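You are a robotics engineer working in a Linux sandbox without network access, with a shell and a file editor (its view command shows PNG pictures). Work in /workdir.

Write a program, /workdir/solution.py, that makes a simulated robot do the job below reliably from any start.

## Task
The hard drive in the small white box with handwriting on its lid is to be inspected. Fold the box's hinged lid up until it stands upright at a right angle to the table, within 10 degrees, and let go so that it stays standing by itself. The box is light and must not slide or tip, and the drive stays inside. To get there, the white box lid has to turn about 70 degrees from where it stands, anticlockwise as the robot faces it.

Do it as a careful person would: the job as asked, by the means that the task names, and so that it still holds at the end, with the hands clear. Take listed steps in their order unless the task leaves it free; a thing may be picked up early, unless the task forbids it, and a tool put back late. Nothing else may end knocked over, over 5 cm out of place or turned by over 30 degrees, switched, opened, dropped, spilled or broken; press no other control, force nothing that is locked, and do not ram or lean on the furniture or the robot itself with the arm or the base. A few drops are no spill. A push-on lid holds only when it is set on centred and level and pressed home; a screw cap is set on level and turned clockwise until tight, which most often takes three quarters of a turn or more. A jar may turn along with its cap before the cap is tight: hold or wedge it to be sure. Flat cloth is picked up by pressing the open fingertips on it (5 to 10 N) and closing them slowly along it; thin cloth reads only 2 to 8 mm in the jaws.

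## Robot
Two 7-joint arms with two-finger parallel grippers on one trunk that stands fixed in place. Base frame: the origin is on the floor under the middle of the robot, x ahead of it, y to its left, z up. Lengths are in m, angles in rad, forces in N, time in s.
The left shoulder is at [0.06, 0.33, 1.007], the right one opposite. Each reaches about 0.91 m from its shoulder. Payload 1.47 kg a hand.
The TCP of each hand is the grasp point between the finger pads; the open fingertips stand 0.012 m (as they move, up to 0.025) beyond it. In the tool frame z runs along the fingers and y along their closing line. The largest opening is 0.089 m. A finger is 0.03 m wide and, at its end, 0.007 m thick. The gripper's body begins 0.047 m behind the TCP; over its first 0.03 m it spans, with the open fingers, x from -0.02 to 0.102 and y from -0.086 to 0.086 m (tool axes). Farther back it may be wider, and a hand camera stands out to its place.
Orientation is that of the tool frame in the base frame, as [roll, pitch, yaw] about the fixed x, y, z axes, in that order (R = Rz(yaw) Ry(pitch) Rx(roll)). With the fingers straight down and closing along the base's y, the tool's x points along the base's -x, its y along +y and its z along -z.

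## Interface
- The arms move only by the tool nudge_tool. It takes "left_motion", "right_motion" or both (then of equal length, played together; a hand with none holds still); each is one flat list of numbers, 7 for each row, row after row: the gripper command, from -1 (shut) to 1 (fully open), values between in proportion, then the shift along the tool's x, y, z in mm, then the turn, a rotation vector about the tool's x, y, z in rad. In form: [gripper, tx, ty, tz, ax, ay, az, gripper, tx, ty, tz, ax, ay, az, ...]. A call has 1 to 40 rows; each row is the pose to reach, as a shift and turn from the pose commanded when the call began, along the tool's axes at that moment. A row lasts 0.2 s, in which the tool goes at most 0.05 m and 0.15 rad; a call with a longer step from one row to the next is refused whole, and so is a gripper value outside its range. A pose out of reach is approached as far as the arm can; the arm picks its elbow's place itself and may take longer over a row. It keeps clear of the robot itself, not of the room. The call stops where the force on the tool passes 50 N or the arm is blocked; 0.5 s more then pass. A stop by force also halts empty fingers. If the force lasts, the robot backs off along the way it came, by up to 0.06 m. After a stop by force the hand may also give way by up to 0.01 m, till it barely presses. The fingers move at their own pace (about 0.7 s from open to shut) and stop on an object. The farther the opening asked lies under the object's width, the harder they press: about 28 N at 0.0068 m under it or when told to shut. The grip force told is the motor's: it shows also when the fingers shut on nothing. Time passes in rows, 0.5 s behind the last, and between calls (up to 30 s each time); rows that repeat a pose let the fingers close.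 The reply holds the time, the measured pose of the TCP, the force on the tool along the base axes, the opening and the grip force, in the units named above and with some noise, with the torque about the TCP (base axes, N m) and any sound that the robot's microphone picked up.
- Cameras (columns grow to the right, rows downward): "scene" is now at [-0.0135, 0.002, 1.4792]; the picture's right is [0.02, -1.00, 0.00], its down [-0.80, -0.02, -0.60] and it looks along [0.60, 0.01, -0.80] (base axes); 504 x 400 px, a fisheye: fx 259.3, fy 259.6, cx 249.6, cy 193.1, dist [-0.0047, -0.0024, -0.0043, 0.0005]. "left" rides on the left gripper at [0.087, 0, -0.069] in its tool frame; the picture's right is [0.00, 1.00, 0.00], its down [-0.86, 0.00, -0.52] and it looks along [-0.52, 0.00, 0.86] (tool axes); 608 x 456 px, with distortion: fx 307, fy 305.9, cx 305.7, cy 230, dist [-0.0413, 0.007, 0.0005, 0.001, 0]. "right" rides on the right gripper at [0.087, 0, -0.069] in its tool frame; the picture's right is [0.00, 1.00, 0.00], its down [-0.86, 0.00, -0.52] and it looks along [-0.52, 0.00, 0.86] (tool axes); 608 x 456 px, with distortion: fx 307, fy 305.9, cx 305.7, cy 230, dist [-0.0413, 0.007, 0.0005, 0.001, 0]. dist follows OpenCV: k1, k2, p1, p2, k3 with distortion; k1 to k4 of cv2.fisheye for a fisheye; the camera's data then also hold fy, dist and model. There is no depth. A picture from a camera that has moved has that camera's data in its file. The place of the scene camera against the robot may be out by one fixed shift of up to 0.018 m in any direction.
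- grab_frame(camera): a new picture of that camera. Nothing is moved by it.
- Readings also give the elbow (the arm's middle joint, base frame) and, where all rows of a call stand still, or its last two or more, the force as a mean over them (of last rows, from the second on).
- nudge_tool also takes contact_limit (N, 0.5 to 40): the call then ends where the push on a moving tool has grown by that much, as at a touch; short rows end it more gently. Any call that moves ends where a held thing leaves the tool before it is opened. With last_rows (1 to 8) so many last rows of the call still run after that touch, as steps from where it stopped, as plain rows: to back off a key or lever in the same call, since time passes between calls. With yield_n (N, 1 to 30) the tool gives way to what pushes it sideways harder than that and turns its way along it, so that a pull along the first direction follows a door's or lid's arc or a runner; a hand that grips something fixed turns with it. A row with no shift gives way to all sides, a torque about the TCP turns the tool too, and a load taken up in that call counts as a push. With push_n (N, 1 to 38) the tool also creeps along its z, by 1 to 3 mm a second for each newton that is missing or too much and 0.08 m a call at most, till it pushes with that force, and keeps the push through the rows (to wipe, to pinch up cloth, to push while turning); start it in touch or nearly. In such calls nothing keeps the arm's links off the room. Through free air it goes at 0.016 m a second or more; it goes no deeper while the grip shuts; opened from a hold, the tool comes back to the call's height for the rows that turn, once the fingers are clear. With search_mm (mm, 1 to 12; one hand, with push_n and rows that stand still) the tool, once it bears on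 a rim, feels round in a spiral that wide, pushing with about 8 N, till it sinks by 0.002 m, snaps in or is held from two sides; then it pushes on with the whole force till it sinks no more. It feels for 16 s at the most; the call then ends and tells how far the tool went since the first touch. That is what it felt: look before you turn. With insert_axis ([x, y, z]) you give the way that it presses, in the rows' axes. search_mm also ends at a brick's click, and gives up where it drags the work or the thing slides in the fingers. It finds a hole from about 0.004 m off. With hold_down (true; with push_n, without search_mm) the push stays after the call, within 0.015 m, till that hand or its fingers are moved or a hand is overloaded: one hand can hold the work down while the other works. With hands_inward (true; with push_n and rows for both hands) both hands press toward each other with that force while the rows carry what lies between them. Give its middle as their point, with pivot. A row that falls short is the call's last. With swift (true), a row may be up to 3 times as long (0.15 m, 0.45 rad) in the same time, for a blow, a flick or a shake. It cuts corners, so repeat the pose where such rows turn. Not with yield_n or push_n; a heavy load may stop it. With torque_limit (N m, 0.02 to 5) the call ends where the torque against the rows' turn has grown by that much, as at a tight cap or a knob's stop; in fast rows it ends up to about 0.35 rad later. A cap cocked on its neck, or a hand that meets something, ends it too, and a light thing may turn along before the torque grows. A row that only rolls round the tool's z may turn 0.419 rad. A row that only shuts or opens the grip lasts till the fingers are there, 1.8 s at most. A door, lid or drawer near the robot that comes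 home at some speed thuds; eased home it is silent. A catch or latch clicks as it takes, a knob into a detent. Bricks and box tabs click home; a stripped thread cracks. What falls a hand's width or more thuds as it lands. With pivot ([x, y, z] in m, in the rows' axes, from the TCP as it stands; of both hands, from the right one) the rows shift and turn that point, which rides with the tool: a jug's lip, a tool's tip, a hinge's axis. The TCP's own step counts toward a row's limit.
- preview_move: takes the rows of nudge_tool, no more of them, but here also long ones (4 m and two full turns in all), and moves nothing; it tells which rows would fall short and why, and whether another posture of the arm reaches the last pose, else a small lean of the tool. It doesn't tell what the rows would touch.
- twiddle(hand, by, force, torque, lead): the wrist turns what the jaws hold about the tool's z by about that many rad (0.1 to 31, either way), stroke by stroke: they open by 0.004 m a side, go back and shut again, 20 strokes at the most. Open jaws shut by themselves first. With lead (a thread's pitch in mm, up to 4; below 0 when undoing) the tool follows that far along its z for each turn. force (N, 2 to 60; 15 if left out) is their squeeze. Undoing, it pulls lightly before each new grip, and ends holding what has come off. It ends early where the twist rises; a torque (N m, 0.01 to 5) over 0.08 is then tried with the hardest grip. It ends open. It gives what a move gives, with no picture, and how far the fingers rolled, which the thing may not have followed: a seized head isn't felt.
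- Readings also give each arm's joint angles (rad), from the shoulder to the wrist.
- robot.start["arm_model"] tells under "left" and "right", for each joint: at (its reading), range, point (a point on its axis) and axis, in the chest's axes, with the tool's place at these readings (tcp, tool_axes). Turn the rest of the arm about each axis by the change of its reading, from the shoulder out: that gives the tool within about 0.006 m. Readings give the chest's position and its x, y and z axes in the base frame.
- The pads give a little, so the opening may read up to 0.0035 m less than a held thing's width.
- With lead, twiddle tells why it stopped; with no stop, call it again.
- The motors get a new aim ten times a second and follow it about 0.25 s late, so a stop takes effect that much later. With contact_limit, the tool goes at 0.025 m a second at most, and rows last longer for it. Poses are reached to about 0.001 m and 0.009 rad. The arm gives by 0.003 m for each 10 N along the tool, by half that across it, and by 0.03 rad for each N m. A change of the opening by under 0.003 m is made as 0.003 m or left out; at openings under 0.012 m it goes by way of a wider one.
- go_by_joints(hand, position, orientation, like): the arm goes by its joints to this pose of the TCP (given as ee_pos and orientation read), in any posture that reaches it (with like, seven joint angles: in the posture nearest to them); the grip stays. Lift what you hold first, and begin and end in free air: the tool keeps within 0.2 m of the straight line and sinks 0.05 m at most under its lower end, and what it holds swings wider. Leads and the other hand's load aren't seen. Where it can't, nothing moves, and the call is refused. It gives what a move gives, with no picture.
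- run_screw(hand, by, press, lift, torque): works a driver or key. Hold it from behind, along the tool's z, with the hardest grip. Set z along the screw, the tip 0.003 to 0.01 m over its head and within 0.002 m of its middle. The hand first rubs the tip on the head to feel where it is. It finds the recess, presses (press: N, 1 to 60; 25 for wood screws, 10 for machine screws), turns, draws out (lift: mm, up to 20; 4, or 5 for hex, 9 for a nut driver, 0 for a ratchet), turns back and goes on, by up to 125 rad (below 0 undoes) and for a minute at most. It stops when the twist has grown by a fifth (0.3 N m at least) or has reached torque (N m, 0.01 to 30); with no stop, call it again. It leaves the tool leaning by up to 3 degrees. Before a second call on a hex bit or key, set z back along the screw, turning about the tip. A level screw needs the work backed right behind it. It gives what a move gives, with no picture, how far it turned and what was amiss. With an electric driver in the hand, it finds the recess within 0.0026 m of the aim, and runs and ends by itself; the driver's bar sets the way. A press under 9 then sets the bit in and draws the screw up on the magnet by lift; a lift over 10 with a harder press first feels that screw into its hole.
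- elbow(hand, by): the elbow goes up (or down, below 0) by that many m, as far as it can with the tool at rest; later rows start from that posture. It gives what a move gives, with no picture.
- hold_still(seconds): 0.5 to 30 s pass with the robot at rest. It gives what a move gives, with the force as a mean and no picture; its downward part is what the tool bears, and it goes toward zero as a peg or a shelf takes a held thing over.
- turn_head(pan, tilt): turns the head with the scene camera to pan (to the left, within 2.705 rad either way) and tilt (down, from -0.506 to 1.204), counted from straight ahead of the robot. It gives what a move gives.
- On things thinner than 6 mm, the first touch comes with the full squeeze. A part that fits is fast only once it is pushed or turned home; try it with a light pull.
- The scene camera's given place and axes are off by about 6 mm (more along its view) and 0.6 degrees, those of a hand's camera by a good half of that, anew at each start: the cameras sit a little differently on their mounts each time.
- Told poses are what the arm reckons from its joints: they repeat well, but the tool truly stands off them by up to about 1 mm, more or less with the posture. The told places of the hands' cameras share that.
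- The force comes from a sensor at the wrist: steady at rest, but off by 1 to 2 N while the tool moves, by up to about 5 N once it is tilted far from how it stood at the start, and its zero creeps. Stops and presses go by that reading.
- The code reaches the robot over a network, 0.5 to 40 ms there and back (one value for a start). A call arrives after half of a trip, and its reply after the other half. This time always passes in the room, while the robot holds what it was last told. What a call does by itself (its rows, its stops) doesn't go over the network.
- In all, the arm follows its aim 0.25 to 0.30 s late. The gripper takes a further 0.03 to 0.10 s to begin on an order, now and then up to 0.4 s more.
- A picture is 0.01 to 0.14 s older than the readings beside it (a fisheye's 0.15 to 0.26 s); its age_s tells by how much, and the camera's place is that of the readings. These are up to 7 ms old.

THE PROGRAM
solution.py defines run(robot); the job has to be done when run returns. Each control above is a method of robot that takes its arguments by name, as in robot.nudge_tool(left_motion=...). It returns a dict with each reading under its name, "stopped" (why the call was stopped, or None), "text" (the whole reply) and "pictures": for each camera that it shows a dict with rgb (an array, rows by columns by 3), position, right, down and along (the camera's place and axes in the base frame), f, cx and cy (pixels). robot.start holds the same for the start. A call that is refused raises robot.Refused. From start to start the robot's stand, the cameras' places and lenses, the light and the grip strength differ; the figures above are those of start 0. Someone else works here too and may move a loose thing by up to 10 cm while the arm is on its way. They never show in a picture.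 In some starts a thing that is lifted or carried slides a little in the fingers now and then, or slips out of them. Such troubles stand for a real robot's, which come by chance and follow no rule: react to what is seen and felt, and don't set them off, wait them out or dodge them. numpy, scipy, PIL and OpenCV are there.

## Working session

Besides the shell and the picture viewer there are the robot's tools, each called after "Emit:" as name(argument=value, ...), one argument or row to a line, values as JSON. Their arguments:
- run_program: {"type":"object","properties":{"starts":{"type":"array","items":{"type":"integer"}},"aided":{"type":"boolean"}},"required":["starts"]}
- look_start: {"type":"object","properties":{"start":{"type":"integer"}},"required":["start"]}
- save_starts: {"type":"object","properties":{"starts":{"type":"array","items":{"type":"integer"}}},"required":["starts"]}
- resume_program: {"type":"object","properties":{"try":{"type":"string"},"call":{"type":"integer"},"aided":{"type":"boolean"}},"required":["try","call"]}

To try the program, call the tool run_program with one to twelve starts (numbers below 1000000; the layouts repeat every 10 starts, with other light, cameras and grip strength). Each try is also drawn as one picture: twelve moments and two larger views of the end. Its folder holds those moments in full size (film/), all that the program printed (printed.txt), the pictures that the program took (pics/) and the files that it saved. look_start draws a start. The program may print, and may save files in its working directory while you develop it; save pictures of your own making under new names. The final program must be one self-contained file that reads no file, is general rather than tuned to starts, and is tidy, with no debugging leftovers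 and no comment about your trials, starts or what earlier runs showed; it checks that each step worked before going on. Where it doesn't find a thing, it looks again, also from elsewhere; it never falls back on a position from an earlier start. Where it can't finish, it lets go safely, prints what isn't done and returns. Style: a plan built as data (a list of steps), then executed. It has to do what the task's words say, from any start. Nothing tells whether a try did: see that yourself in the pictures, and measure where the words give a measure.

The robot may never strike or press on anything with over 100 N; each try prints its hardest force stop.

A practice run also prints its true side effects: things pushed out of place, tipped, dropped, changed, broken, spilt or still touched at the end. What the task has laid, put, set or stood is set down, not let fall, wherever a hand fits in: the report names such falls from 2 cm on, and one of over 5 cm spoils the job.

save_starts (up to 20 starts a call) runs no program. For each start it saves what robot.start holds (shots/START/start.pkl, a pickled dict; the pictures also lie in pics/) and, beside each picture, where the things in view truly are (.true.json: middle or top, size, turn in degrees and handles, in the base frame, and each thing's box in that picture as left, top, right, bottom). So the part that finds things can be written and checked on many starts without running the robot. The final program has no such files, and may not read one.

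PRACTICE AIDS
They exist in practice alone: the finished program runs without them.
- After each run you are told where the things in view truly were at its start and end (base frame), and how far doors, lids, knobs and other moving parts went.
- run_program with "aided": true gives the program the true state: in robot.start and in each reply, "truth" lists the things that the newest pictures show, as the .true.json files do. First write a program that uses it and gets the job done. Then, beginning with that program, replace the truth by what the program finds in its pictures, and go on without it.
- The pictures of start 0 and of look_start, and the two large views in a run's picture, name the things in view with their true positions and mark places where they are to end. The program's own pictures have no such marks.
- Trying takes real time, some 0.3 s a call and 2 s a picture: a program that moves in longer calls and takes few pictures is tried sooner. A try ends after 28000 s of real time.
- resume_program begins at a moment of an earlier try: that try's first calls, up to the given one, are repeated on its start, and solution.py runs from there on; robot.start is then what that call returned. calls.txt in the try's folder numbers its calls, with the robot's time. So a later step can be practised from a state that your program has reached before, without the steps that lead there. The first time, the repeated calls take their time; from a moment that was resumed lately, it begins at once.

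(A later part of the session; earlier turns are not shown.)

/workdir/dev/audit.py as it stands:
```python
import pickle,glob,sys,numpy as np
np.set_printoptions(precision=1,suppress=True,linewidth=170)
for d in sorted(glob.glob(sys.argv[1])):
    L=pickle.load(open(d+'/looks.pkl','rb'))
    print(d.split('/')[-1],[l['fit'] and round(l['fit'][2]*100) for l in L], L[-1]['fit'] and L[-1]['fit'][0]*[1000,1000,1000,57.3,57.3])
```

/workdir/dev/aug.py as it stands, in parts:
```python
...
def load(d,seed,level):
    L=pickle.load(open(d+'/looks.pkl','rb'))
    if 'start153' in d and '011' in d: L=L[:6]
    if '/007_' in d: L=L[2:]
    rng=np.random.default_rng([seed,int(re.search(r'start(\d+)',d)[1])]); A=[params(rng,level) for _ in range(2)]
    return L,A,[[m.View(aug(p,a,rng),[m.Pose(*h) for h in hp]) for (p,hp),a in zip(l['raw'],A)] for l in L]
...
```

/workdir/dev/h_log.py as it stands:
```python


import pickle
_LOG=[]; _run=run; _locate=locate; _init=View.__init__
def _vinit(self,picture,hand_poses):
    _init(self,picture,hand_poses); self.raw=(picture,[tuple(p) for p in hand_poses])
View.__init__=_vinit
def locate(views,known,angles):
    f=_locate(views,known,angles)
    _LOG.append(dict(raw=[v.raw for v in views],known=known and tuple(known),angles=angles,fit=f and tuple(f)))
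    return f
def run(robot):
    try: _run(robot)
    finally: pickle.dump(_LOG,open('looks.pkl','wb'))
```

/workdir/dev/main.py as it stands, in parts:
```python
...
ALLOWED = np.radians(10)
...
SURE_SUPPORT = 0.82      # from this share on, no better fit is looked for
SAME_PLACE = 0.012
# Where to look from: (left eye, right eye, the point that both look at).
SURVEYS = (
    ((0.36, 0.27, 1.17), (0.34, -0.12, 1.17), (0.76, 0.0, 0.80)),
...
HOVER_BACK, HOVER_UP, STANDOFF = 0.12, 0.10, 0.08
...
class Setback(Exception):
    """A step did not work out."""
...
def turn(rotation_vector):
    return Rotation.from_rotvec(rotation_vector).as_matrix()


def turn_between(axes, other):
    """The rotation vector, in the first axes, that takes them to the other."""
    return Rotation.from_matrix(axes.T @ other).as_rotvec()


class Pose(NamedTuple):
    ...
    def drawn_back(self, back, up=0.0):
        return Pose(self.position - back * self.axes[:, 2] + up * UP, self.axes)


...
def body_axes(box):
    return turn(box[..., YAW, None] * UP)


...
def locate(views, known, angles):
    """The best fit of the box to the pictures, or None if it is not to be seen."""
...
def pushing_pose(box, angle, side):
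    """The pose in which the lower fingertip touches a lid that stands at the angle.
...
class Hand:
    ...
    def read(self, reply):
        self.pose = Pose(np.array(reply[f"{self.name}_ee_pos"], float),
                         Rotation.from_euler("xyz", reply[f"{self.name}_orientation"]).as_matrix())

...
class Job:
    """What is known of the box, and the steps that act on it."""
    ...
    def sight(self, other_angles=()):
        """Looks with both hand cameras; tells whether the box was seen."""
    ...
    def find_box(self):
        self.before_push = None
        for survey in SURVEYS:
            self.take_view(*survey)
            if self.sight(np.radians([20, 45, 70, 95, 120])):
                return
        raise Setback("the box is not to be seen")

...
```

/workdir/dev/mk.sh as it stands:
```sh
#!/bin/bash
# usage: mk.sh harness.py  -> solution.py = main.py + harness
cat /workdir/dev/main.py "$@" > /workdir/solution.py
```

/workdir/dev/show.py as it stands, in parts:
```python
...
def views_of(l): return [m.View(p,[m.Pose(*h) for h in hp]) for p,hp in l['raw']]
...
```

View /workdir/runs/012_start35/film.png

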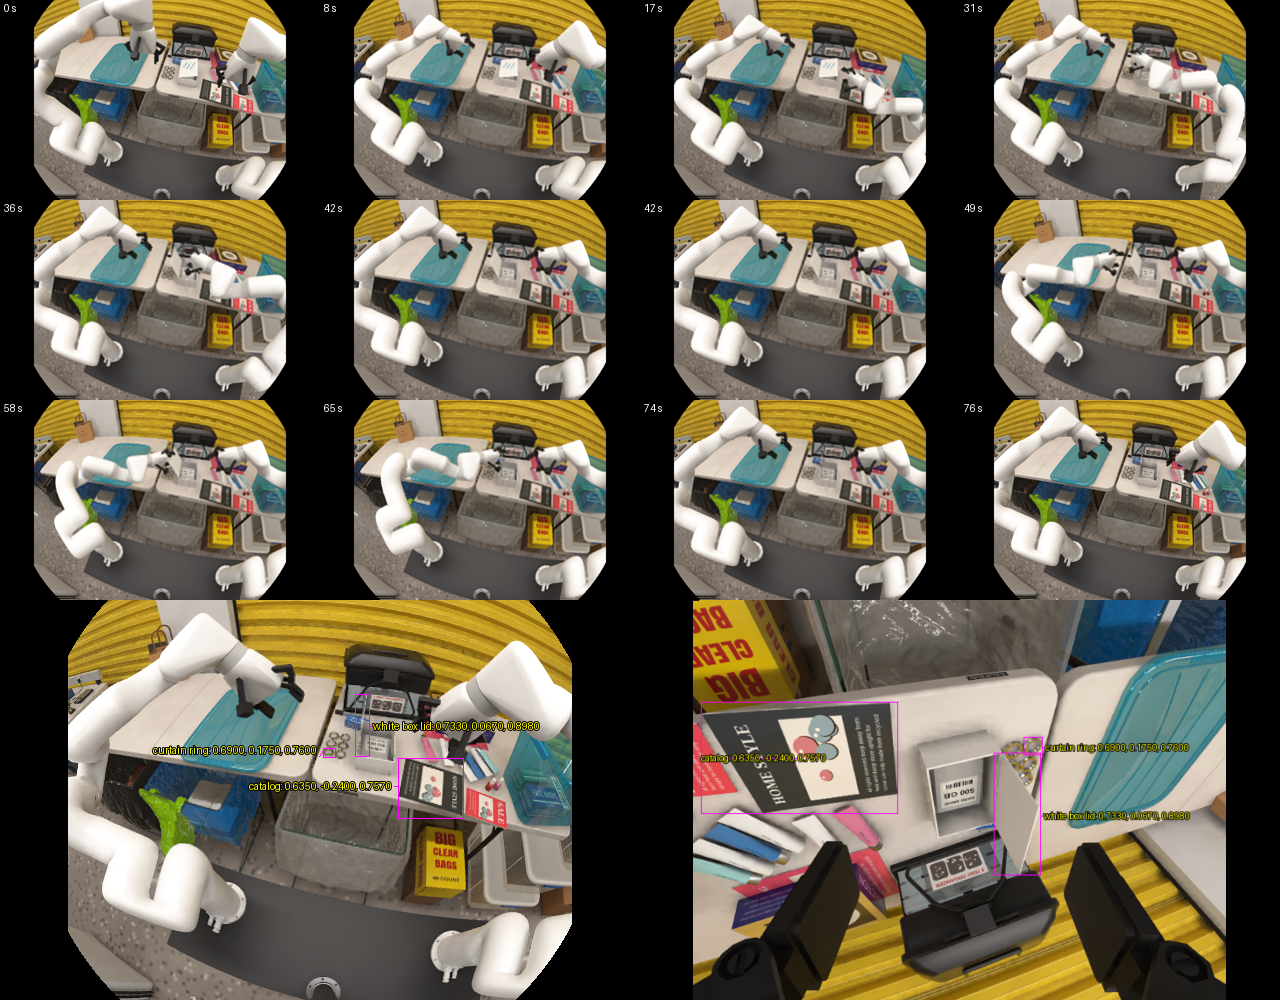

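```bash
cd /workdir/dev && python3 audit.py '../runs/012*' && cat > h_shove.py <<'EOF'


_rng=np.random.default_rng()
def _down(hand,pts,yaw,grip=-1.0,stride=0.01):
    R=turn(np.array([0,0,yaw]))@np.diag([-1.,1,-1])
    path=[hand.pose]
    for p in pts:
        a=path[-1]; sh=np.array(p)-a.position; tw=turn_between(a.axes,R); n=int(max(np.linalg.norm(sh)/stride,np.linalg.norm(tw)/.1))+1
        path+=[Pose(a.position+s*sh,a.axes@turn(s*tw)) for s in np.arange(1,n+1)/n]
    path=path[1:]
    for i in range(0,len(path),40):
        o=hand.pose
        r=hand.robot.nudge_tool(**{hand.name+'_motion':np.ravel([[grip,*(1000*(q.position-o.position)@o.axes),*turn_between(o.axes,q.axes)] for q in path[i:i+40]]).tolist()})
        hand.read(r)
        if r['stopped']: print('shove stopped',r['stopped']); return
_run2=run
def run(robot):
    j=Job(robot); j.find_box(); b=j.fit.box; B=body_axes(b); P=lambda x,y,z:b[:3]+B@[x,y,z]
    mode=MODES[_rng.integers(len(MODES))]; z=-0.045
    if mode=='left':   # push the right wall toward the left
        x=_rng.uniform(-.035,.02); d=_rng.uniform(.05,.09); h=j.right; pts=[P(x,-.19,.16),P(x,-.19,z),P(x,-.145+d,z),P(x,-.19+d,z),P(x,-.19+d,.2)]
    if mode=='right':
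        x=_rng.uniform(-.035,.02); d=_rng.uniform(.05,.09); h=j.left; pts=[P(x,.04,.16),P(x,.04,z+.01),P(x,.012-d,z+.01),P(x,.04-d,z+.01),P(x,.04-d,.2)]
    if mode=='turnl':
        x=-.085; d=_rng.uniform(.03,.05); h=j.right; pts=[P(x,-.19,.16),P(x,-.19,z),P(x,-.145+d,z),P(x,-.2,z),P(x,-.2,.2)]
    if mode=='turnr':
        x=-.085; d=_rng.uniform(.03,.05); h=j.left; pts=[P(x,.04,.16),P(x,.04,z+.01),P(x,.012-d,z+.01),P(x,.04,z+.01),P(x,.04,.2)]
    print('SHOVE',mode,round(x,3),round(d,3))
    _down(h,pts[:1],np.pi/2*(1 if h is j.right else -1),stride=.03); _down(h,pts[1:],np.pi/2*(1 if h is j.right else -1))
    _down(h,[pts[-1]+[-.15,0,.03]],0,grip=1.0,stride=.03)
    class _R:
        def __getattr__(s,k): return getattr(robot,k)
    r=_R(); r.start=robot.hold_still(seconds=0.5)
    _run2(r)
MODES=['left','right','turnl','turnr']
EOF
./mk.sh h_log.py h_shove.py
```

```text
012_start153 [88, 86, 90, 90, 76, 83, 84, 82, 86, 81, 82] [683.3 115.3 825.1   2.1  90.5]
012_start34 [93, 90, 91, 92, 90, 89, 91, 92, 94, 93, 85] [738.4  14.6 827.1   1.7  88.7]
012_start35 [89, 92, 90, 91, 86, 85, 83, 82, 89, 79, 83] [735.8  68.5 823.8   1.8  88.5]
012_start36 [89, 89, 89, 91, 88, 89, 87, 87, 92, 85, 82] [689.5 116.8 823.    2.3  92.3]
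012_start37 [91, 91, 89, 92, 81, 86, 84, 85, 91, 86, 90] [734.4  18.3 830.2   2.4  88.2]
012_start38 [91, 90, 91, 91, 87, 89, 93, 90, 93, 94, 90] [737.2  68.8 823.7   2.1  89.3]
```

Emit:
run_program(
  starts=[40,41,42,43],
)

```text
start 40: the program crashed; ended at 10 s after 7 calls; force stops 0; side effects: none; picture: runs/013_start40/film.png
truly, at the start (base frame, m): white box lid middle [0.685, 0.054, 0.855], turned to 20.0 degrees (shut 0.0, open 170.0)
truly, at the end (base frame, m): white box lid middle [0.685, 0.054, 0.855], turned to 20.0 degrees (shut 0.0, open 170.0); curtain ring middle [0.64, 0.178, 0.76], turned -90.0 degrees; curtain ring middle [0.64, 0.225, 0.76], turned -90.0 degrees; curtain ring middle [0.69, 0.178, 0.76], turned -90.0 degrees; curtain ring middle [0.69, 0.225, 0.76], turned -90.0 degrees; white mailing box middle [0.685, 0.05, 0.792], turned -178.0 degrees; curtain ring middle [0.74, 0.178, 0.76], turned -90.0 degrees; curtain ring middle [0.74, 0.225, 0.76], turned -90.0 degrees; hard drive middle [0.685, 0.05, 0.772], turned -90.0 degrees; pin box middle [0.835, 0.145, 0.772], turned -100.0 degrees; tackle box lid latch middle [0.922, 0.036, 0.979], turned to 0.0 degrees (shut 0.0, open 90.0); catalog middle [0.585, -0.19, 0.757], turned -96.0 degrees; marker middle [0.9, 0.185, 0.764], turned 86.0 degrees; tackle box front door middle [0.938, 0.039, 0.846], turned to 0.0 degrees (shut 0.0, open 92.0); thread spool middle [0.993, 0.145, 0.878], turned -90.0 degrees; tackle box handle middle [1.016, 0.047, 1.054], turned to -0.0 degrees (shut 0.0, open 90.0)
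truly, parts that move: white box lid turns from 0 (shut) to 170 (open) degrees: 20 at the start, 20 to 20 on the way, 20 at the end; tackle box lid latch turns from 0 (shut) to 90 (open) degrees: 0 at the start, 0 to 0 on the way, 0 at the end; tackle box front door turns from 0 (shut) to 92 (open) degrees: 0 at the start, 0 to 0 on the way, 0 at the end; tackle box handle turns from 0 (shut) to 90 (open) degrees: -0 at the start, -0 to -0 on the way, -0 at the end
SHOVE right 0.019 0.065
Traceback (most recent call last):
  File "solution.py", line 653, in run
    _down(h,pts[:1],np.pi/2*(1 if h is j.right else -1),stride=.03); _down(h,pts[1:],np.pi/2*(1 if h is j.right else -1))
                                                                     ~~~~~^^^^^^^^^^^^^^^^^^^^^^^^^^^^^^^^^^^^^^^^^^^^^^^
  File "solution.py", line 637, in _down
    r=hand.robot.nudge_tool(**{hand.name+'_motion':np.ravel([[grip,*(1000*(q.position-o.position)@o.axes),*turn_between(o.axes,q.axes)] for q in path[i:i+40]]).tolist()})
Refused: row 1 steps farther than a row can; nothing moved

start 41: the program crashed; ended at 10 s after 7 calls; force stops 0; side effects: none; picture: runs/013_start41/film.png
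truly, at the start (base frame, m): white box lid middle [0.735, -0.046, 0.855], turned to 20.0 degrees (shut 0.0, open 170.0)
truly, at the end (base frame, m): white box lid middle [0.735, -0.046, 0.855], turned to 20.0 degrees (shut 0.0, open 170.0); curtain ring middle [0.69, 0.125, 0.76], turned -90.0 degrees; curtain ring middle [0.69, 0.078, 0.76], turned -90.0 degrees; curtain ring middle [0.74, 0.125, 0.76], turned -90.0 degrees; curtain ring middle [0.74, 0.078, 0.76], turned -90.0 degrees; curtain ring middle [0.79, 0.125, 0.76], turned -90.0 degrees; curtain ring middle [0.79, 0.078, 0.76], turned -90.0 degrees; white mailing box middle [0.735, -0.05, 0.792], turned -178.0 degrees; hard drive middle [0.735, -0.05, 0.772], turned -90.0 degrees; pin box middle [0.885, 0.045, 0.772], turned -100.0 degrees; tackle box lid latch middle [0.972, -0.064, 0.979], turned to 0.0 degrees (shut 0.0, open 90.0); marker middle [0.95, 0.085, 0.764], turned 86.0 degrees
truly, parts that move: white box lid turns from 0 (shut) to 170 (open) degrees: 20 at the start, 20 to 20 on the way, 20 at the end; tackle box lid latch turns from 0 (shut) to 90 (open) degrees: 0 at the start, 0 to 0 on the way, 0 at the end
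SHOVE right -0.018 0.09
Traceback (most recent call last):
  File "solution.py", line 653, in run
    _down(h,pts[:1],np.pi/2*(1 if h is j.right else -1),stride=.03); _down(h,pts[1:],np.pi/2*(1 if h is j.right else -1))
                                                                     ~~~~~^^^^^^^^^^^^^^^^^^^^^^^^^^^^^^^^^^^^^^^^^^^^^^^
  File "solution.py", line 637, in _down
    r=hand.robot.nudge_tool(**{hand.name+'_motion':np.ravel([[grip,*(1000*(q.position-o.position)@o.axes),*turn_between(o.axes,q.axes)] for q in path[i:i+40]]).tolist()})
Refused: row 1 steps farther than a row can; nothing moved

start 42: the program crashed; ended at 11 s after 7 calls; force stops 0; side effects: none; picture: runs/013_start42/film.png
truly, at the start (base frame, m): white box lid middle [0.735, 0.004, 0.855], turned to 20.0 degrees (shut 0.0, open 170.0)
truly, at the end (base frame, m): white box lid middle [0.735, 0.004, 0.855], turned to 20.0 degrees (shut 0.0, open 170.0); catalog middle [0.635, -0.24, 0.757], turned -96.0 degrees; white mailing box middle [0.735, 0.0, 0.792], turned -178.0 degrees; hard drive middle [0.735, 0.0, 0.772], turned -90.0 degrees; cream tube middle [0.819, -0.22, 0.77], turned -165.0 degrees; curtain ring middle [0.69, 0.128, 0.76], turned -90.0 degrees; curtain ring middle [0.74, 0.128, 0.76], turned -90.0 degrees; cream tube middle [0.819, -0.3, 0.77], turned -170.0 degrees; tackle box lid latch middle [0.972, -0.014, 0.979], turned to 0.0 degrees (shut 0.0, open 90.0); cream tube middle [0.761, -0.385, 0.77], turned -152.0 degrees; curtain ring middle [0.69, 0.175, 0.76], turned -90.0 degrees; curtain ring middle [0.79, 0.128, 0.76], turned -90.0 degrees; curtain ring middle [0.74, 0.175, 0.76], turned -90.0 degrees; catalog middle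 [0.585, -0.47, 0.757], turned -98.0 degrees
truly, parts that move: white box lid turns from 0 (shut) to 170 (open) degrees: 20 at the start, 20 to 20 on the way, 20 at the end; tackle box lid latch turns from 0 (shut) to 90 (open) degrees: 0 at the start, 0 to 0 on the way, 0 at the end
SHOVE turnl -0.085 0.034
Traceback (most recent call last):
  File "solution.py", line 653, in run
    _down(h,pts[:1],np.pi/2*(1 if h is j.right else -1),stride=.03); _down(h,pts[1:],np.pi/2*(1 if h is j.right else -1))
                                                                     ~~~~~^^^^^^^^^^^^^^^^^^^^^^^^^^^^^^^^^^^^^^^^^^^^^^^
  File "solution.py", line 637, in _down
    r=hand.robot.nudge_tool(**{hand.name+'_motion':np.ravel([[grip,*(1000*(q.position-o.position)@o.axes),*turn_between(o.axes,q.axes)] for q in path[i:i+40]]).tolist()})
Refused: row 1 steps farther than a row can; nothing moved

start 43: the program crashed; ended at 10 s after 7 calls; force stops 0; side effects: none; picture: runs/013_start43/film.png
truly, at the start (base frame, m): white box lid middle [0.685, 0.054, 0.855], turned to 20.0 degrees (shut 0.0, open 170.0)
truly, at the end (base frame, m): white box lid middle [0.685, 0.054, 0.855], turned to 20.0 degrees (shut 0.0, open 170.0); curtain ring middle [0.64, 0.178, 0.76], turned -90.0 degrees; curtain ring middle [0.64, 0.225, 0.76], turned -90.0 degrees; curtain ring middle [0.69, 0.178, 0.76], turned -90.0 degrees; curtain ring middle [0.69, 0.225, 0.76], turned -90.0 degrees; white mailing box middle [0.685, 0.05, 0.792], turned -178.0 degrees; curtain ring middle [0.74, 0.178, 0.76], turned -90.0 degrees; hard drive middle [0.685, 0.05, 0.772], turned -90.0 degrees; curtain ring middle [0.74, 0.225, 0.76], turned -90.0 degrees; pin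 box middle [0.835, 0.145, 0.772], turned -100.0 degrees; tackle box lid latch middle [0.922, 0.036, 0.979], turned to 0.0 degrees (shut 0.0, open 90.0); catalog middle [0.585, -0.19, 0.757], turned -96.0 degrees; marker middle [0.9, 0.185, 0.764], turned 86.0 degrees; tackle box front door middle [0.938, 0.039, 0.846], turned to 0.0 degrees (shut 0.0, open 92.0); thread spool middle [0.993, 0.145, 0.878], turned -90.0 degrees; tackle box handle middle [1.016, 0.047, 1.054], turned to -0.0 degrees (shut 0.0, open 90.0)
truly, parts that move: white box lid turns from 0 (shut) to 170 (open) degrees: 20 at the start, 20 to 20 on the way, 20 at the end; tackle box lid latch turns from 0 (shut) to 90 (open) degrees: 0 at the start, 0 to 0 on the way, 0 at the end; tackle box front door turns from 0 (shut) to 92 (open) degrees: 0 at the start, 0 to 0 on the way, 0 at the end; tackle box handle turns from 0 (shut) to 90 (open) degrees: -0 at the start, -0 to -0 on the way, -0 at the end
SHOVE right 0.012 0.064
Traceback (most recent call last):
  File "solution.py", line 653, in run
    _down(h,pts[:1],np.pi/2*(1 if h is j.right else -1),stride=.03); _down(h,pts[1:],np.pi/2*(1 if h is j.right else -1))
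                                                                     ~~~~~^^^^^^^^^^^^^^^^^^^^^^^^^^^^^^^^^^^^^^^^^^^^^^^
  File "solution.py", line 637, in _down
    r=hand.robot.nudge_tool(**{hand.name+'_motion':np.ravel([[grip,*(1000*(q.position-o.position)@o.axes),*turn_between(o.axes,q.axes)] for q in path[i:i+40]]).tolist()})
Refused: row 1 steps farther than a row can; nothing moved
```

```bash
cd /workdir/dev && python3 - <<'EOF'
s=open('h_shove.py').read()
s=s.replace("        if r['stopped']: print('shove stopped',r['stopped']); return\n","        if r['stopped'] or np.linalg.norm(hand.pose.position-path[i:i+40][-1].position)>.01: print('shove short',r['text'][:900]); raise Setback()\n")
s=s.replace("    _down(h,pts[:1],np.pi/2*(1 if h is j.right else -1),stride=.03); _down(h,pts[1:],np.pi/2*(1 if h is j.right else -1))\n","    try: _down(h,pts[:1],np.pi/2*(1 if h is j.right else -1),stride=.03); _down(h,pts[1:],np.pi/2*(1 if h is j.right else -1))\n    except Setback: return\n")
s=s.replace("MODES=['left','right','turnl','turnr']","MODES=['left']")
open('h_shove.py','w').write(s)
EOF
./mk.sh h_log.py h_shove.py; python3 -c "
import pickle; s=pickle.load(open('/workdir/shots/0/start.pkl','rb')); print([j['range'] for j in s['arm_model']['right']['joints']] if 'joints' in s['arm_model']['right'] else s['arm_model']['right'])"
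```

```text
{'at': [0.91752, -0.29758, -0.25412, 1.76191, -0.07418, 1.67028, -2.47575], 'range': [[-3.05433, 3.05433], [-2.02458, 2.05949], [-3.05433, 3.05433], [-0.05236, 3.15905], [-3.05433, 3.05433], [-1.65806, 3.10669], [-3.05433, 3.05433]], 'point': [[0.06, -0.33, 0.0], [0.06, -0.33, 0.0], [0.0078, -0.3982, 0.2801], [0.0478, -0.3676, 0.295], [0.3133, -0.1659, 0.4052], [0.3133, -0.1659, 0.4052], [0.3728, -0.119, 0.308]], 'axis': [[0.0, 0.0, 1.0], [-0.7941, 0.6077, 0.0], [-0.1781, -0.2328, 0.9561], [-0.6226, 0.7791, 0.0737], [0.782, 0.6157, 0.097], [-0.6186, 0.7857, -0.0002], [-0.0018, -0.0016, -1.0]], 'slides': [False, False, False, False, False, False, False], 'tcp': [0.3726, -0.1193, 0.1582], 'tool_axes': [[-1.0, -0.0012, 0.0018], [-0.0012, 1.0, -0.0016], [-0.0018, -0.0016, -1.0]]}
```

Emit:
run_program(
  starts=[40],
)

```text
start 40: the program ran to its end; ended at 8 s after 5 calls; force stops 0; side effects: none; picture: runs/014_start40/film.png
truly, at the start (base frame, m): white box lid middle [0.685, 0.054, 0.855], turned to 20.0 degrees (shut 0.0, open 170.0)
truly, at the end (base frame, m): white box lid middle [0.685, 0.054, 0.855], turned to 20.0 degrees (shut 0.0, open 170.0); catalog middle [0.585, -0.19, 0.757], turned -96.0 degrees; white mailing box middle [0.685, 0.05, 0.792], turned -178.0 degrees; hard drive middle [0.685, 0.05, 0.772], turned -90.0 degrees; cream tube middle [0.769, -0.17, 0.77], turned -165.0 degrees; tackle box lid latch middle [0.922, 0.036, 0.979], turned to 0.0 degrees (shut 0.0, open 90.0); cream tube middle [0.769, -0.25, 0.77], turned -170.0 degrees; cream tube middle [0.711, -0.335, 0.77], turned -152.0 degrees; curtain ring middle [0.64, 0.178, 0.76], turned -90.0 degrees; curtain ring middle [0.69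, 0.178, 0.76], turned -90.0 degrees; tackle box front door middle [0.938, 0.039, 0.846], turned to 0.0 degrees (shut 0.0, open 92.0); curtain ring middle [0.74, 0.178, 0.76], turned -90.0 degrees; curtain ring middle [0.64, 0.225, 0.76], turned -90.0 degrees; cream tube middle [0.739, -0.376, 0.77], turned -152.0 degrees; pin box middle [0.835, 0.145, 0.772], turned -100.0 degrees; curtain ring middle [0.69, 0.225, 0.76], turned -90.0 degrees
truly, parts that move: white box lid turns from 0 (shut) to 170 (open) degrees: 20 at the start, 20 to 20 on the way, 20 at the end; tackle box lid latch turns from 0 (shut) to 90 (open) degrees: 0 at the start, 0 to 0 on the way, 0 at the end; tackle box front door turns from 0 (shut) to 92 (open) degrees: 0 at the start, 0 to 0 on the way, 0 at the end
SHOVE left 0.0 0.072
shove short t: 8.3
left_ee_pos: [0.4577, 0.2394, 1.1277]
left_orientation: [-2.508, 0.143, -3.034]
left_wrist_force: [-0.2, -0.4, 0.1]
left_moment: [0.09, -0.03, 0.02]
left_opening: 0.0889
left_grasp_force: 0.0
left_joint angles: [1.278, -0.918, -0.909, 2.168, -0.236, 1.15, -2.599]
left_elbow: [0.0379, 0.546, 1.2101]
right_ee_pos: [0.602, -0.0857, 1.0389]
right_orientation: [3.086, 0.166, -2.174]
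right_wrist_force: [0.2, -0.5, -0.4]
right_moment: [0.08, 0.03, 0.0]
right_opening: 0.0
right_grasp_force: 22.7
right_joint angles: [2.742, -1.401, -1.031, 1.365, -1.45, 1.962, -3.058]
right_elbow: [0.3399, -0.3991, 1.083]
right hand out of reach, approached as far as the arm can: row 11 (row 11: joint 7 at its end (1 is at the shoulder); short by 0.006 m and 0.035 rad)
right joints allow a turn about the tool's z of: [6.283, 0.0]
chest position: [-0.0, -0.0001, 1.0071]
chest axes: [[1.0, 0.0001, 0.0], [-0.
```

```bash
cd /workdir/dev && cat > h_reach.py <<'EOF'


def run(robot):
    j=Job(robot); j.find_box(); b=j.fit.box; h=j.right; shown=0
    for yaw in (-25,-12,0,12,25):
        line=''
        for dx,dy in ((0,0),(.1,0),(-.1,0),(0,.1),(0,-.1),(.07,.07),(-.07,.07),(.07,-.07),(-.07,-.07)):
            bb=b+[dx,dy,0,np.radians(yaw),0]
            e=pushing_pose(bb,np.radians(11),1)
            P=[e.drawn_back(HOVER_BACK,HOVER_UP),e.drawn_back(STANDOFF),e]+[pushing_pose(bb,np.radians(a),1) for a in (30,50,70,90)]
            P.append(P[-1].drawn_back(HOVER_BACK))
            o=h.pose
            r=robot.preview_move(right_motion=np.ravel([[1.0,*(1000*(q.position-o.position)@o.axes),*turn_between(o.axes,q.axes)] for q in P]).tolist())
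            t=r['text']; bad='short' in t and 'no row' not in t.lower()
            open('prev.txt','a').write(f'{yaw} {dx} {dy} {t!r}\n')
            if not shown: print(r.keys(),t[:300]); shown=1
EOF
./mk.sh h_reach.py
```

```text
(no output)
```

Emit:
run_program(
  starts=[40,41],
)

```text
start 40: the program ran to its end; ended at 6 s after 49 calls; force stops 0; side effects: none; picture: runs/015_start40/film.png
truly, at the start (base frame, m): white box lid middle [0.685, 0.054, 0.855], turned to 20.0 degrees (shut 0.0, open 170.0)
truly, at the end (base frame, m): white box lid middle [0.685, 0.054, 0.855], turned to 20.0 degrees (shut 0.0, open 170.0); catalog middle [0.585, -0.19, 0.757], turned -96.0 degrees; curtain ring middle [0.64, 0.225, 0.76], turned -90.0 degrees; curtain ring middle [0.64, 0.178, 0.76], turned -90.0 degrees; curtain ring middle [0.69, 0.225, 0.76], turned -90.0 degrees; curtain ring middle [0.69, 0.178, 0.76], turned -90.0 degrees
truly, parts that move: white box lid turns from 0 (shut) to 170 (open) degrees: 20 at the start, 20 to 20 on the way, 20 at the end
dict_keys(['stopped', 'text', 'every row is in reach', 'pictures']) every row is in reach

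start 41: the program ran to its end; ended at 6 s after 49 calls; force stops 0; side effects: none; picture: runs/015_start41/film.png
truly, at the start (base frame, m): white box lid middle [0.735, -0.046, 0.855], turned to 20.0 degrees (shut 0.0, open 170.0)
truly, at the end (base frame, m): white box lid middle [0.735, -0.046, 0.855], turned to 20.0 degrees (shut 0.0, open 170.0); curtain ring middle [0.69, 0.125, 0.76], turned -90.0 degrees
truly, parts that move: white box lid turns from 0 (shut) to 170 (open) degrees: 20 at the start, 20 to 20 on the way, 20 at the end
dict_keys(['stopped', 'text', 'every row is in reach', 'pictures']) every row is in reach
```

```bash
cd /workdir && for d in runs/015_start4*; do echo $d; wc -l $d/prev.txt; cut -c1-210 $d/prev.txt | grep -v "^[-0-9. ]*'right: every\|reaches every\|all rows" | head -50; done
```

```text
runs/015_start40
45 runs/015_start40/prev.txt
-25 0 0 'every row is in reach'
-25 0.1 0 'every row is in reach'
-25 -0.1 0 'every row is in reach'
-25 0 0.1 'every row is in reach'
-25 0 -0.1 'every row is in reach'
-25 0.07 0.07 'every row is in reach'
-25 -0.07 0.07 'every row is in reach'
-25 0.07 -0.07 'every row is in reach'
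-25 -0.07 -0.07 'every row is in reach'
-12 0 0 'every row is in reach'
-12 0.1 0 'every row is in reach'
-12 -0.1 0 'every row is in reach'
-12 0 0.1 'every row is in reach'
-12 0 -0.1 'every row is in reach'
-12 0.07 0.07 'every row is in reach'
-12 -0.07 0.07 'every row is in reach'
-12 0.07 -0.07 'every row is in reach'
-12 -0.07 -0.07 'every row is in reach'
0 0 0 'every row is in reach'
0 0.1 0 'every row is in reach'
0 -0.1 0 'every row is in reach'
0 0 0.1 'every row is in reach'
0 0 -0.1 'every row is in reach'
0 0.07 0.07 'every row is in reach'
0 -0.07 0.07 'every row is in reach'
0 0.07 -0.07 'every row is in reach'
0 -0.07 -0.07 'every row is in reach'
12 0 0 'every row is in reach'
12 0.1 0 'every row is in reach'
12 -0.1 0 'every row is in reach'
12 0 0.1 'every row is in reach'
12 0 -0.1 'every row is in reach'
12 0.07 0.07 'every row is in reach'
12 -0.07 0.07 'every row is in reach'
12 0.07 -0.07 'every row is in reach'
12 -0.07 -0.07 'every row is in reach'
25 0 0 'every row is in reach'
25 0.1 0 'every row is in reach'
25 -0.1 0 'every row is in reach'
25 0 0.1 'every row is in reach'
25 0 -0.1 'every row is in reach'
25 0.07 0.07 'every row is in reach'
25 -0.07 0.07 'every row is in reach'
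25 0.07 -0.07 'every row is in reach'
25 -0.07 -0.07 'every row is in reach'
runs/015_start41
45 runs/015_start41/prev.txt
-25 0 0 'every row is in reach'
-25 0.1 0 'every row is in reach'
-25 -0.1 0 'every row is in reach'
-25 0 0.1 'every row is in reach'
-25 0 -0.1 'every row is in reach'
-25 0.07 0.07 'every row is in reach'
-25 -0.07 0.07 'every row is in reach'
-25 0.07 -0.07 'every row is in reach'
-25 -0.07 -0.07 'every row is in reach'
-12 0 0 'every row is in reach'
-12 0.1 0 'every row is in reach'
-12 -0.1 0 'every row is in reach'
-12 0 0.1 'every row is in reach'
-12 0 -0.1 'every row is in reach'
-12 0.07 0.07 'every row is in reach'
-12 -0.07 0.07 'every row is in reach'
-12 0.07 -0.07 'every row is in reach'
-12 -0.07 -0.07 'every row is in reach'
0 0 0 'every row is in reach'
0 0.1 0 'every row is in reach'
0 -0.1 0 'every row is in reach'
0 0 0.1 'every row is in reach'
0 0 -0.1 'every row is in reach'
0 0.07 0.07 'every row is in reach'
0 -0.07 0.07 'every row is in reach'
0 0.07 -0.07 'every row is in reach'
0 -0.07 -0.07 'every row is in reach'
12 0 0 'every row is in reach'
12 0.1 0 'every row is in reach'
12 -0.1 0 'every row is in reach'
12 0 0.1 'every row is in reach'
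12 0 -0.1 'every row is in reach'
12 0.07 0.07 'every row is in reach'
12 -0.07 0.07 'every row is in reach'
12 0.07 -0.07 'every row is in reach'
12 -0.07 -0.07 'every row is in reach'
25 0 0 'every row is in reach'
25 0.1 0 'every row is in reach'
25 -0.1 0 'every row is in reach'
25 0 0.1 'every row is in reach'
25 0 -0.1 'every row is in reach'
25 0.07 0.07 'every row is in reach'
25 -0.07 0.07 'every row is in reach'
25 0.07 -0.07 'every row is in reach'
25 -0.07 -0.07 'every row is in reach'
```

```bash
cd /workdir/dev && cat > h_shove.py <<'EOF'


_rng=np.random.default_rng()
def _down(hand,pts,R,grip=-1.0,stride=0.012):
    for p in pts:
        a=hand.pose; sh=np.array(p)-a.position; tw=turn_between(a.axes,R); n=int(max(np.linalg.norm(sh)/stride,np.linalg.norm(tw)/.1))+1
        r=hand.robot.nudge_tool(**{hand.name+'_motion':np.ravel([[grip,*(1000*s*sh@a.axes),*(s*tw)] for s in np.arange(1,n+1)/n]).tolist()})
        hand.read(r)
        if r['stopped'] or np.linalg.norm(hand.pose.position-p)>.01: print('shove short',r['stopped'])
_run2=run
def run(robot):
    j=Job(robot); j.find_box(); b=j.fit.box; B=body_axes(b); P=lambda x,y,z:b[:3]+B@[x,y,z]
    mode=MODES[_rng.integers(len(MODES))]; z=-0.04; d=_rng.uniform(.04,.08)
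    if mode=='fwd': x=_rng.uniform(-.12,-.015); h=j.right; f=0; pts=[P(-.15,x,.16),P(-.15,x,z),P(-.115+d,x,z),P(-.17,x,z),P(-.17,x,.2)]
    if mode=='left': x=_rng.uniform(-.06,-.01); h=j.right; f=50; pts=[P(x,-.22,.16),P(x,-.22,z),P(x,-.15+d,z),P(x,-.22,z),P(x,-.22,.2)]
    if mode=='right': x=_rng.uniform(-.06,-.01); h=j.left; f=-50; pts=[P(x,.07,.16),P(x,.07,z),P(x,.015-d,z),P(x,.07,z),P(x,.07,.2)]
    R=Rotation.from_euler('ZY',[f,-50],degrees=True).as_matrix()@np.diag([-1.,1,-1])
    print('SHOVE',mode,round(x,3),round(d,3))
    _down(h,pts[:1],R,stride=.03); _down(h,pts[1:],R)
    class _R:
        def __getattr__(s,k): return getattr(robot,k)
    r=_R(); r.start=robot.hold_still(seconds=0.5)
    _run2(r)
MODES=['fwd','left','right']
EOF
./mk.sh h_log.py h_shove.py
```

```text
(no output)
```

Emit:
run_program(
  starts=[40,41,42,43,44,45],
)

```text
start 40: the program ran to its end; ended at 57 s after 32 calls; force stops 0; side effects: none; picture: runs/016_start40/film.png
truly, at the start (base frame, m): white box lid middle [0.685, 0.054, 0.855], turned to 20.0 degrees (shut 0.0, open 170.0)
truly, at the end (base frame, m): white box lid middle [0.732, 0.115, 0.898], turned to 88.0 degrees (shut 0.0, open 170.0); catalog middle [0.585, -0.19, 0.757], turned -96.0 degrees; curtain ring middle [0.64, 0.225, 0.76], turned -90.0 degrees; curtain ring middle [0.64, 0.178, 0.76], turned -90.0 degrees; curtain ring middle [0.69, 0.225, 0.76], turned -90.0 degrees; curtain ring middle [0.69, 0.178, 0.76], turned -90.0 degrees
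truly, parts that move: white box lid turns from 0 (shut) to 170 (open) degrees: 20 at the start, 19.9 to 88 on the way, 88 at the end; tackle box lid latch turns from 0 (shut) to 90 (open) degrees: 0 at the start, 0 to 0 on the way, 0 at the end; tackle box front door turns from 0 (shut) to 92 (open) degrees: 0 at the start, 0 to 0 on the way, 0 at the end; tackle box handle turns from 0 (shut) to 90 (open) degrees: -0 at the start, -0 to -0 on the way, -0 at the end
SHOVE fwd -0.06 0.05
shove short None
shove short None
Done: the lid stands by itself at 87.8 degrees.

start 41: the program ran to its end; ended at 59 s after 32 calls; force stops 0; side effects: white box was pushed out of place; picture: runs/016_start41/film.png
truly, at the start (base frame, m): white box lid middle [0.735, -0.046, 0.855], turned to 20.0 degrees (shut 0.0, open 170.0)
truly, at the end (base frame, m): white box lid middle [0.796, 0.031, 0.898], turned to 89.4 degrees (shut 0.0, open 170.0)
truly, parts that move: white box lid turns from 0 (shut) to 170 (open) degrees: 20 at the start, 19.9 to 89.4 on the way, 89.4 at the end; tackle box lid latch turns from 0 (shut) to 90 (open) degrees: 0 at the start, 0 to 0 on the way, 0 at the end; tackle box front door turns from 0 (shut) to 92 (open) degrees: 0 at the start, 0 to 0 on the way, 0 at the end; tackle box handle turns from 0 (shut) to 90 (open) degrees: -0 at the start, -0 to -0 on the way, -0 at the end; tackle box lid turns from 0 (shut) to 100 (open) degrees: -0 at the start, -0 to -0 on the way, -0 at the end
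SHOVE fwd -0.101 0.058
Done: the lid stands by itself at 87.9 degrees.

start 42: the program ran to its end; ended at 59 s after 32 calls; force stops 2, the hardest at 59 N; side effects: none; picture: runs/016_start42/film.png
truly, at the start (base frame, m): white box lid middle [0.735, 0.004, 0.855], turned to 20.0 degrees (shut 0.0, open 170.0)
truly, at the end (base frame, m): white box lid middle [0.753, 0.025, 0.898], turned to 88.7 degrees (shut 0.0, open 170.0); curtain ring middle [0.69, 0.177, 0.76], turned -89.0 degrees; catalog middle [0.635, -0.24, 0.757], turned -96.0 degrees; curtain ring middle [0.69, 0.132, 0.76], turned -89.0 degrees
truly, parts that move: white box lid turns from 0 (shut) to 170 (open) degrees: 20 at the start, 18.5 to 88.7 on the way, 88.7 at the end; tackle box lid latch turns from 0 (shut) to 90 (open) degrees: 0 at the start, 0 to 0 on the way, 0 at the end; tackle box front door turns from 0 (shut) to 92 (open) degrees: 0 at the start, 0 to 0 on the way, 0 at the end
SHOVE left -0.054 0.06
shove short None
shove short None
shove short stopped in row 19 (right hand): the force on the tool passed its limit at 59 N (the readings are from after the stop); the commanded pose is now the measured one
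shove short stopped in row 10 (right hand): the force on the tool passed its limit at 55 N (the readings are from after the stop); the commanded pose is now the measured one
shove short None
Done: the lid stands by itself at 89.1 degrees.

start 43: the program ran to its end; ended at 65 s after 38 calls; force stops 1, the hardest at 62 N; side effects: none; picture: runs/016_start43/film.png
truly, at the start (base frame, m): white box lid middle [0.685, 0.054, 0.855], turned to 20.0 degrees (shut 0.0, open 170.0)
truly, at the end (base frame, m): white box lid middle [0.691, 0.034, 0.832], turned to -0.0 degrees (shut 0.0, open 170.0); catalog middle [0.585, -0.19, 0.757], turned -96.0 degrees; curtain ring middle [0.64, 0.225, 0.76], turned -90.0 degrees; curtain ring middle [0.64, 0.178, 0.76], turned -90.0 degrees; curtain ring middle [0.69, 0.225, 0.76], turned -90.0 degrees; curtain ring middle [0.69, 0.178, 0.76], turned -90.0 degrees
truly, parts that move: white box lid turns from 0 (shut) to 170 (open) degrees: 20 at the start, -0 to 20 on the way, -0 at the end; tackle box lid latch turns from 0 (shut) to 90 (open) degrees: 0 at the start, 0 to 0 on the way, 0 at the end; tackle box front door turns from 0 (shut) to 92 (open) degrees: 0 at the start, 0 to 0 on the way, 0 at the end
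SHOVE right -0.048 0.044
shove short None
shove short stopped in row 18 (left hand): the force on the tool passed its limit at 62 N (the readings are from after the stop); the commanded pose is now the measured one
shove short None
Could not post one hand to watch and one above the lid's corner: the gap under the lid is too narrow for a finger.
Could not post one hand to watch and one above the lid's corner: the gap under the lid is too narrow for a finger.
Could not post one hand to watch and one above the lid's corner: the gap under the lid is too narrow for a finger.
Could not post one hand to watch and one above the lid's corner: the gap under the lid is too narrow for a finger.
Could not post one hand to watch and one above the lid's corner: the gap under the lid is too narrow for a finger.
Could not post one hand to watch and one above the lid's corner: the gap under the lid is too narrow for a finger.
Not done: post one hand to watch and one above the lid's corner; line the finger up with the gap; slip the finger behind the lid; swing the lid upright; draw the finger clear of the box; measure the lid's angle; stand clear and see that the lid stays.

start 44: the program ran to its end; ended at 446 s after 86 calls; force stops 0; side effects: white box was pushed out of place; picture: runs/016_start44/film.png
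truly, at the start (base frame, m): white box lid middle [0.735, -0.046, 0.855], turned to 20.0 degrees (shut 0.0, open 170.0)
truly, at the end (base frame, m): white box lid middle [0.744, 0.009, 0.832], turned to -0.0 degrees (shut 0.0, open 170.0); curtain ring middle [0.687, 0.142, 0.76], turned -93.0 degrees
truly, parts that move: white box lid turns from 0 (shut) to 170 (open) degrees: 20 at the start, -0 to 20 on the way, -0 at the end; tackle box lid latch turns from 0 (shut) to 90 (open) degrees: 0 at the start, 0 to 0 on the way, 0 at the end; tackle box front door turns from 0 (shut) to 92 (open) degrees: 0 at the start, 0 to 0 on the way, 0 at the end
SHOVE left -0.03 0.051
shove short None
shove short None
shove short None
shove short None
Could not find the box: the box is not to be seen.
Could not find the box: the box is not to be seen.
Could not find the box: the box is not to be seen.
Could not find the box: the box is not to be seen.
Could not post one hand to watch and one above the lid's corner: the gap under the lid is too narrow for a finger.
Could not post one hand to watch and one above the lid's corner: the gap under the lid is too narrow for a finger.
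Not done: post one hand to watch and one above the lid's corner; line the finger up with the gap; slip the finger behind the lid; swing the lid upright; draw the finger clear of the box; measure the lid's angle; stand clear and see that the lid stays.

start 45: the program ran to its end; ended at 105 s after 42 calls; force stops 0; side effects: white box was pushed out of place; picture: runs/016_start45/film.png
truly, at the start (base frame, m): white box lid middle [0.735, 0.004, 0.855], turned to 20.0 degrees (shut 0.0, open 170.0)
truly, at the end (base frame, m): white box lid middle [0.744, 0.051, 0.832], turned to 0.2 degrees (shut 0.0, open 170.0); curtain ring middle [0.692, 0.193, 0.76], turned -81.0 degrees; catalog middle [0.635, -0.24, 0.757], turned -96.0 degrees; curtain ring middle [0.694, 0.15, 0.76], turned -71.0 degrees
truly, parts that move: white box lid turns from 0 (shut) to 170 (open) degrees: 20 at the start, 0.2 to 20 on the way, 0.2 at the end; tackle box lid latch turns from 0 (shut) to 90 (open) degrees: 0 at the start, 0 to 0 on the way, 0 at the end; tackle box front door turns from 0 (shut) to 92 (open) degrees: 0 at the start, 0 to 0 on the way, 0 at the end; tackle box handle turns from 0 (shut) to 90 (open) degrees: -0 at the start, -0 to -0 on the way, -0 at the end
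SHOVE left -0.057 0.051
shove short None
Could not post one hand to watch and one above the lid's corner: the box is no longer to be seen.
Could not post one hand to watch and one above the lid's corner: the gap under the lid is too narrow for a finger.
Could not post one hand to watch and one above the lid's corner: the gap under the lid is too narrow for a finger.
Could not post one hand to watch and one above the lid's corner: the gap under the lid is too narrow for a finger.
Could not post one hand to watch and one above the lid's corner: the gap under the lid is too narrow for a finger.
Could not post one hand to watch and one above the lid's corner: the gap under the lid is too narrow for a finger.
Not done: post one hand to watch and one above the lid's corner; line the finger up with the gap; slip the finger behind the lid; swing the lid upright; draw the finger clear of the box; measure the lid's angle; stand clear and see that the lid stays.
```

```bash
cd /workdir/dev && python3 - <<'EOF'
import pickle,glob,numpy as np
np.set_printoptions(precision=1,suppress=True,linewidth=170)
for d in sorted(glob.glob('../runs/016*')):
    L=pickle.load(open(d+'/looks.pkl','rb')); k=[1000,1000,1000,57.3,57.3]
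    print(d[-7:],[l['fit'] and round(l['fit'][2]*100) for l in L],*[L[i]['fit'] and L[i]['fit'][0]*k for i in (0,1,-2)])
EOF
```

```text
start40 [90, 89, 90, 92, 91, 92, 89] [690.1 115.5 826.    1.8  20.8] [739.6 115.2 825.3   0.7  20.6] [736.9 114.2 827.7   1.   87.8]
start41 [89, 94, 91, 90, 91, 87, 87] [736.   17.8 830.    2.   20.5] [799.6  31.5 831.2   9.3  20.3] [799.8  32.5 830.4   9.6  88.5]
start42 [91, 91, 90, 91, 93, 90, 90] [737.3  65.3 827.2   1.9  20.4] [758.2  23.9 826.8  -3.6  20.7] [757.2  25.3 828.   -3.5  88.5]
start43 [87, None, 95, 90, 85, 89, 88, 86] [684.7 119.  826.3   2.1  20.7] None [689.6 102.4 826.6   2.9   0.2]
start44 [94, None, None, None, None, None, None, None, None, None, None, None, None, None, None, None, None, None, 93, 91] [733.7  17.3 829.9   2.1  20.3] None [749.5  77.4 827.9  -3.9   0. ]
start45 [92, None, 64, None, 93, 91, 94, 92, 94] [731.1  67.1 833.7   1.7  20.2] None [756.4 117.1 833.9 -11.2   0.9]
```

```bash
cd /workdir/dev && python3 - <<'EOF'
s=open('main.py').read()
def rep(old,new):
    global s
    assert s.count(old)==1,(s.count(old),old)
    s=s.replace(old,new)
rep('''            if self.sight(np.radians([20, 45, 70, 95, 120])):
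''','''            if self.sight([angle for angle in LID_ANGLES if abs(angle - self.angle) > ALLOWED / 2]):
''')
rep('''SAME_PLACE = 0.012
''','''SAME_PLACE = 0.012
LID_ANGLES = np.radians([0, 20, 45, 70, 95, 120])   # tried when the lid is not where it is expected
''')
open('main.py','w').write(s)
EOF
python3 - <<'EOF'
import pickle,glob,os,numpy as np
np.set_printoptions(precision=2,suppress=True,linewidth=170)
N=[];P=[];J=[]
for d in glob.glob('/workdir/shots/*'):
    s=pickle.load(open(d+'/start.pkl','rb')); N.append(int(os.path.basename(d)))
    P.append([*s['left_ee_pos'],*s['right_ee_pos']]); J.append([*s['left_joint angles'],*s['right_joint angles']])
N=np.array(N);P=np.array(P);J=np.array(J)
print(P.min(0),P.max(0)); print(N[P.argmin(0)],N[P.argmax(0)]); print(J.min(0));print(J.max(0)); print(N[J.argmin(0)],N[J.argmax(0)])
print(np.sort(P[:,1]-P[:,4])[:5],N[np.argsort(P[:,1]-P[:,4])[:5]])
EOF
cat > t5.py <<'EOF'
import pickle,time,numpy as np,main as m,show
np.set_printoptions(precision=1,suppress=True,linewidth=170)
for d,ks in (('016_start43',(1,2)),('016_start44',(1,2,3,4)),('016_start45',(1,2,3))):
    L=pickle.load(open(f'../runs/{d}/looks.pkl','rb'))
    for k in ks:
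        t=time.time(); f=m.locate(show.views_of(L[k]),None,(m.AJAR,*m.LID_ANGLES[[0,2,3,4,5]]))
        print(d,k,f and (f.box*[1000,1000,1000,57.3,57.3],round(f.support,2)),round(time.time()-t))
EOF
python3 t5.py
```

```text
[ 0.33  0.1   1.1   0.33 -0.22  1.1 ] [ 0.41  0.25  1.2   0.44 -0.09  1.2 ]
[146 117   6 131   1 127] [106 113   5   1 146 131]
[ 0.76 -1.02 -0.89  1.59 -0.76  1.49 -2.59  0.71 -0.68 -0.95  1.56 -0.51  1.49 -2.5 ]
[ 1.93 -0.22 -0.12  2.13 -0.03  1.87 -2.06  1.72 -0.19 -0.07  2.12 -0.01  1.88 -2.36]
[131  19  19   5  19 144   0 103 147   1  13   1   6  13] [ 19 121   7 119   7  19  19   1 103 103  14 103 131 147]
[0.24 0.24 0.25 0.25 0.26] [117 152 122 149 158]
016_start43 1 (array([689.3, 102.5, 827.2,   3. ,   0.2]), np.float64(0.88)) 4
016_start43 2 (array([687.9, 102.9, 826.8,   2.9,   0.7]), np.float64(0.95)) 2
016_start44 1 (array([749.4,  76.4, 828.2,  -3.9,   0. ]), np.float64(0.93)) 3
016_start44 2 (array([749.2,  77.8, 828.1,  -3.9,   0.1]), np.float64(0.94)) 3
016_start44 3 (array([750.3,  75.1, 829.9,  -3.9,   0.2]), np.float64(0.9)) 4
016_start44 4 (array([749.8,  77.7, 828.6,  -3.8,   0.9]), np.float64(0.95)) 4
016_start45 1 (array([756.6, 117. , 834. , -11.2,   0.8]), np.float64(0.94)) 4
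016_start45 2 (array([755.3, 117.1, 834.7, -11.2,   1. ]), np.float64(0.97)) 4
016_start45 3 (array([757. , 116.9, 830.7, -11.2,  -0.1]), np.float64(0.9)) 3
```

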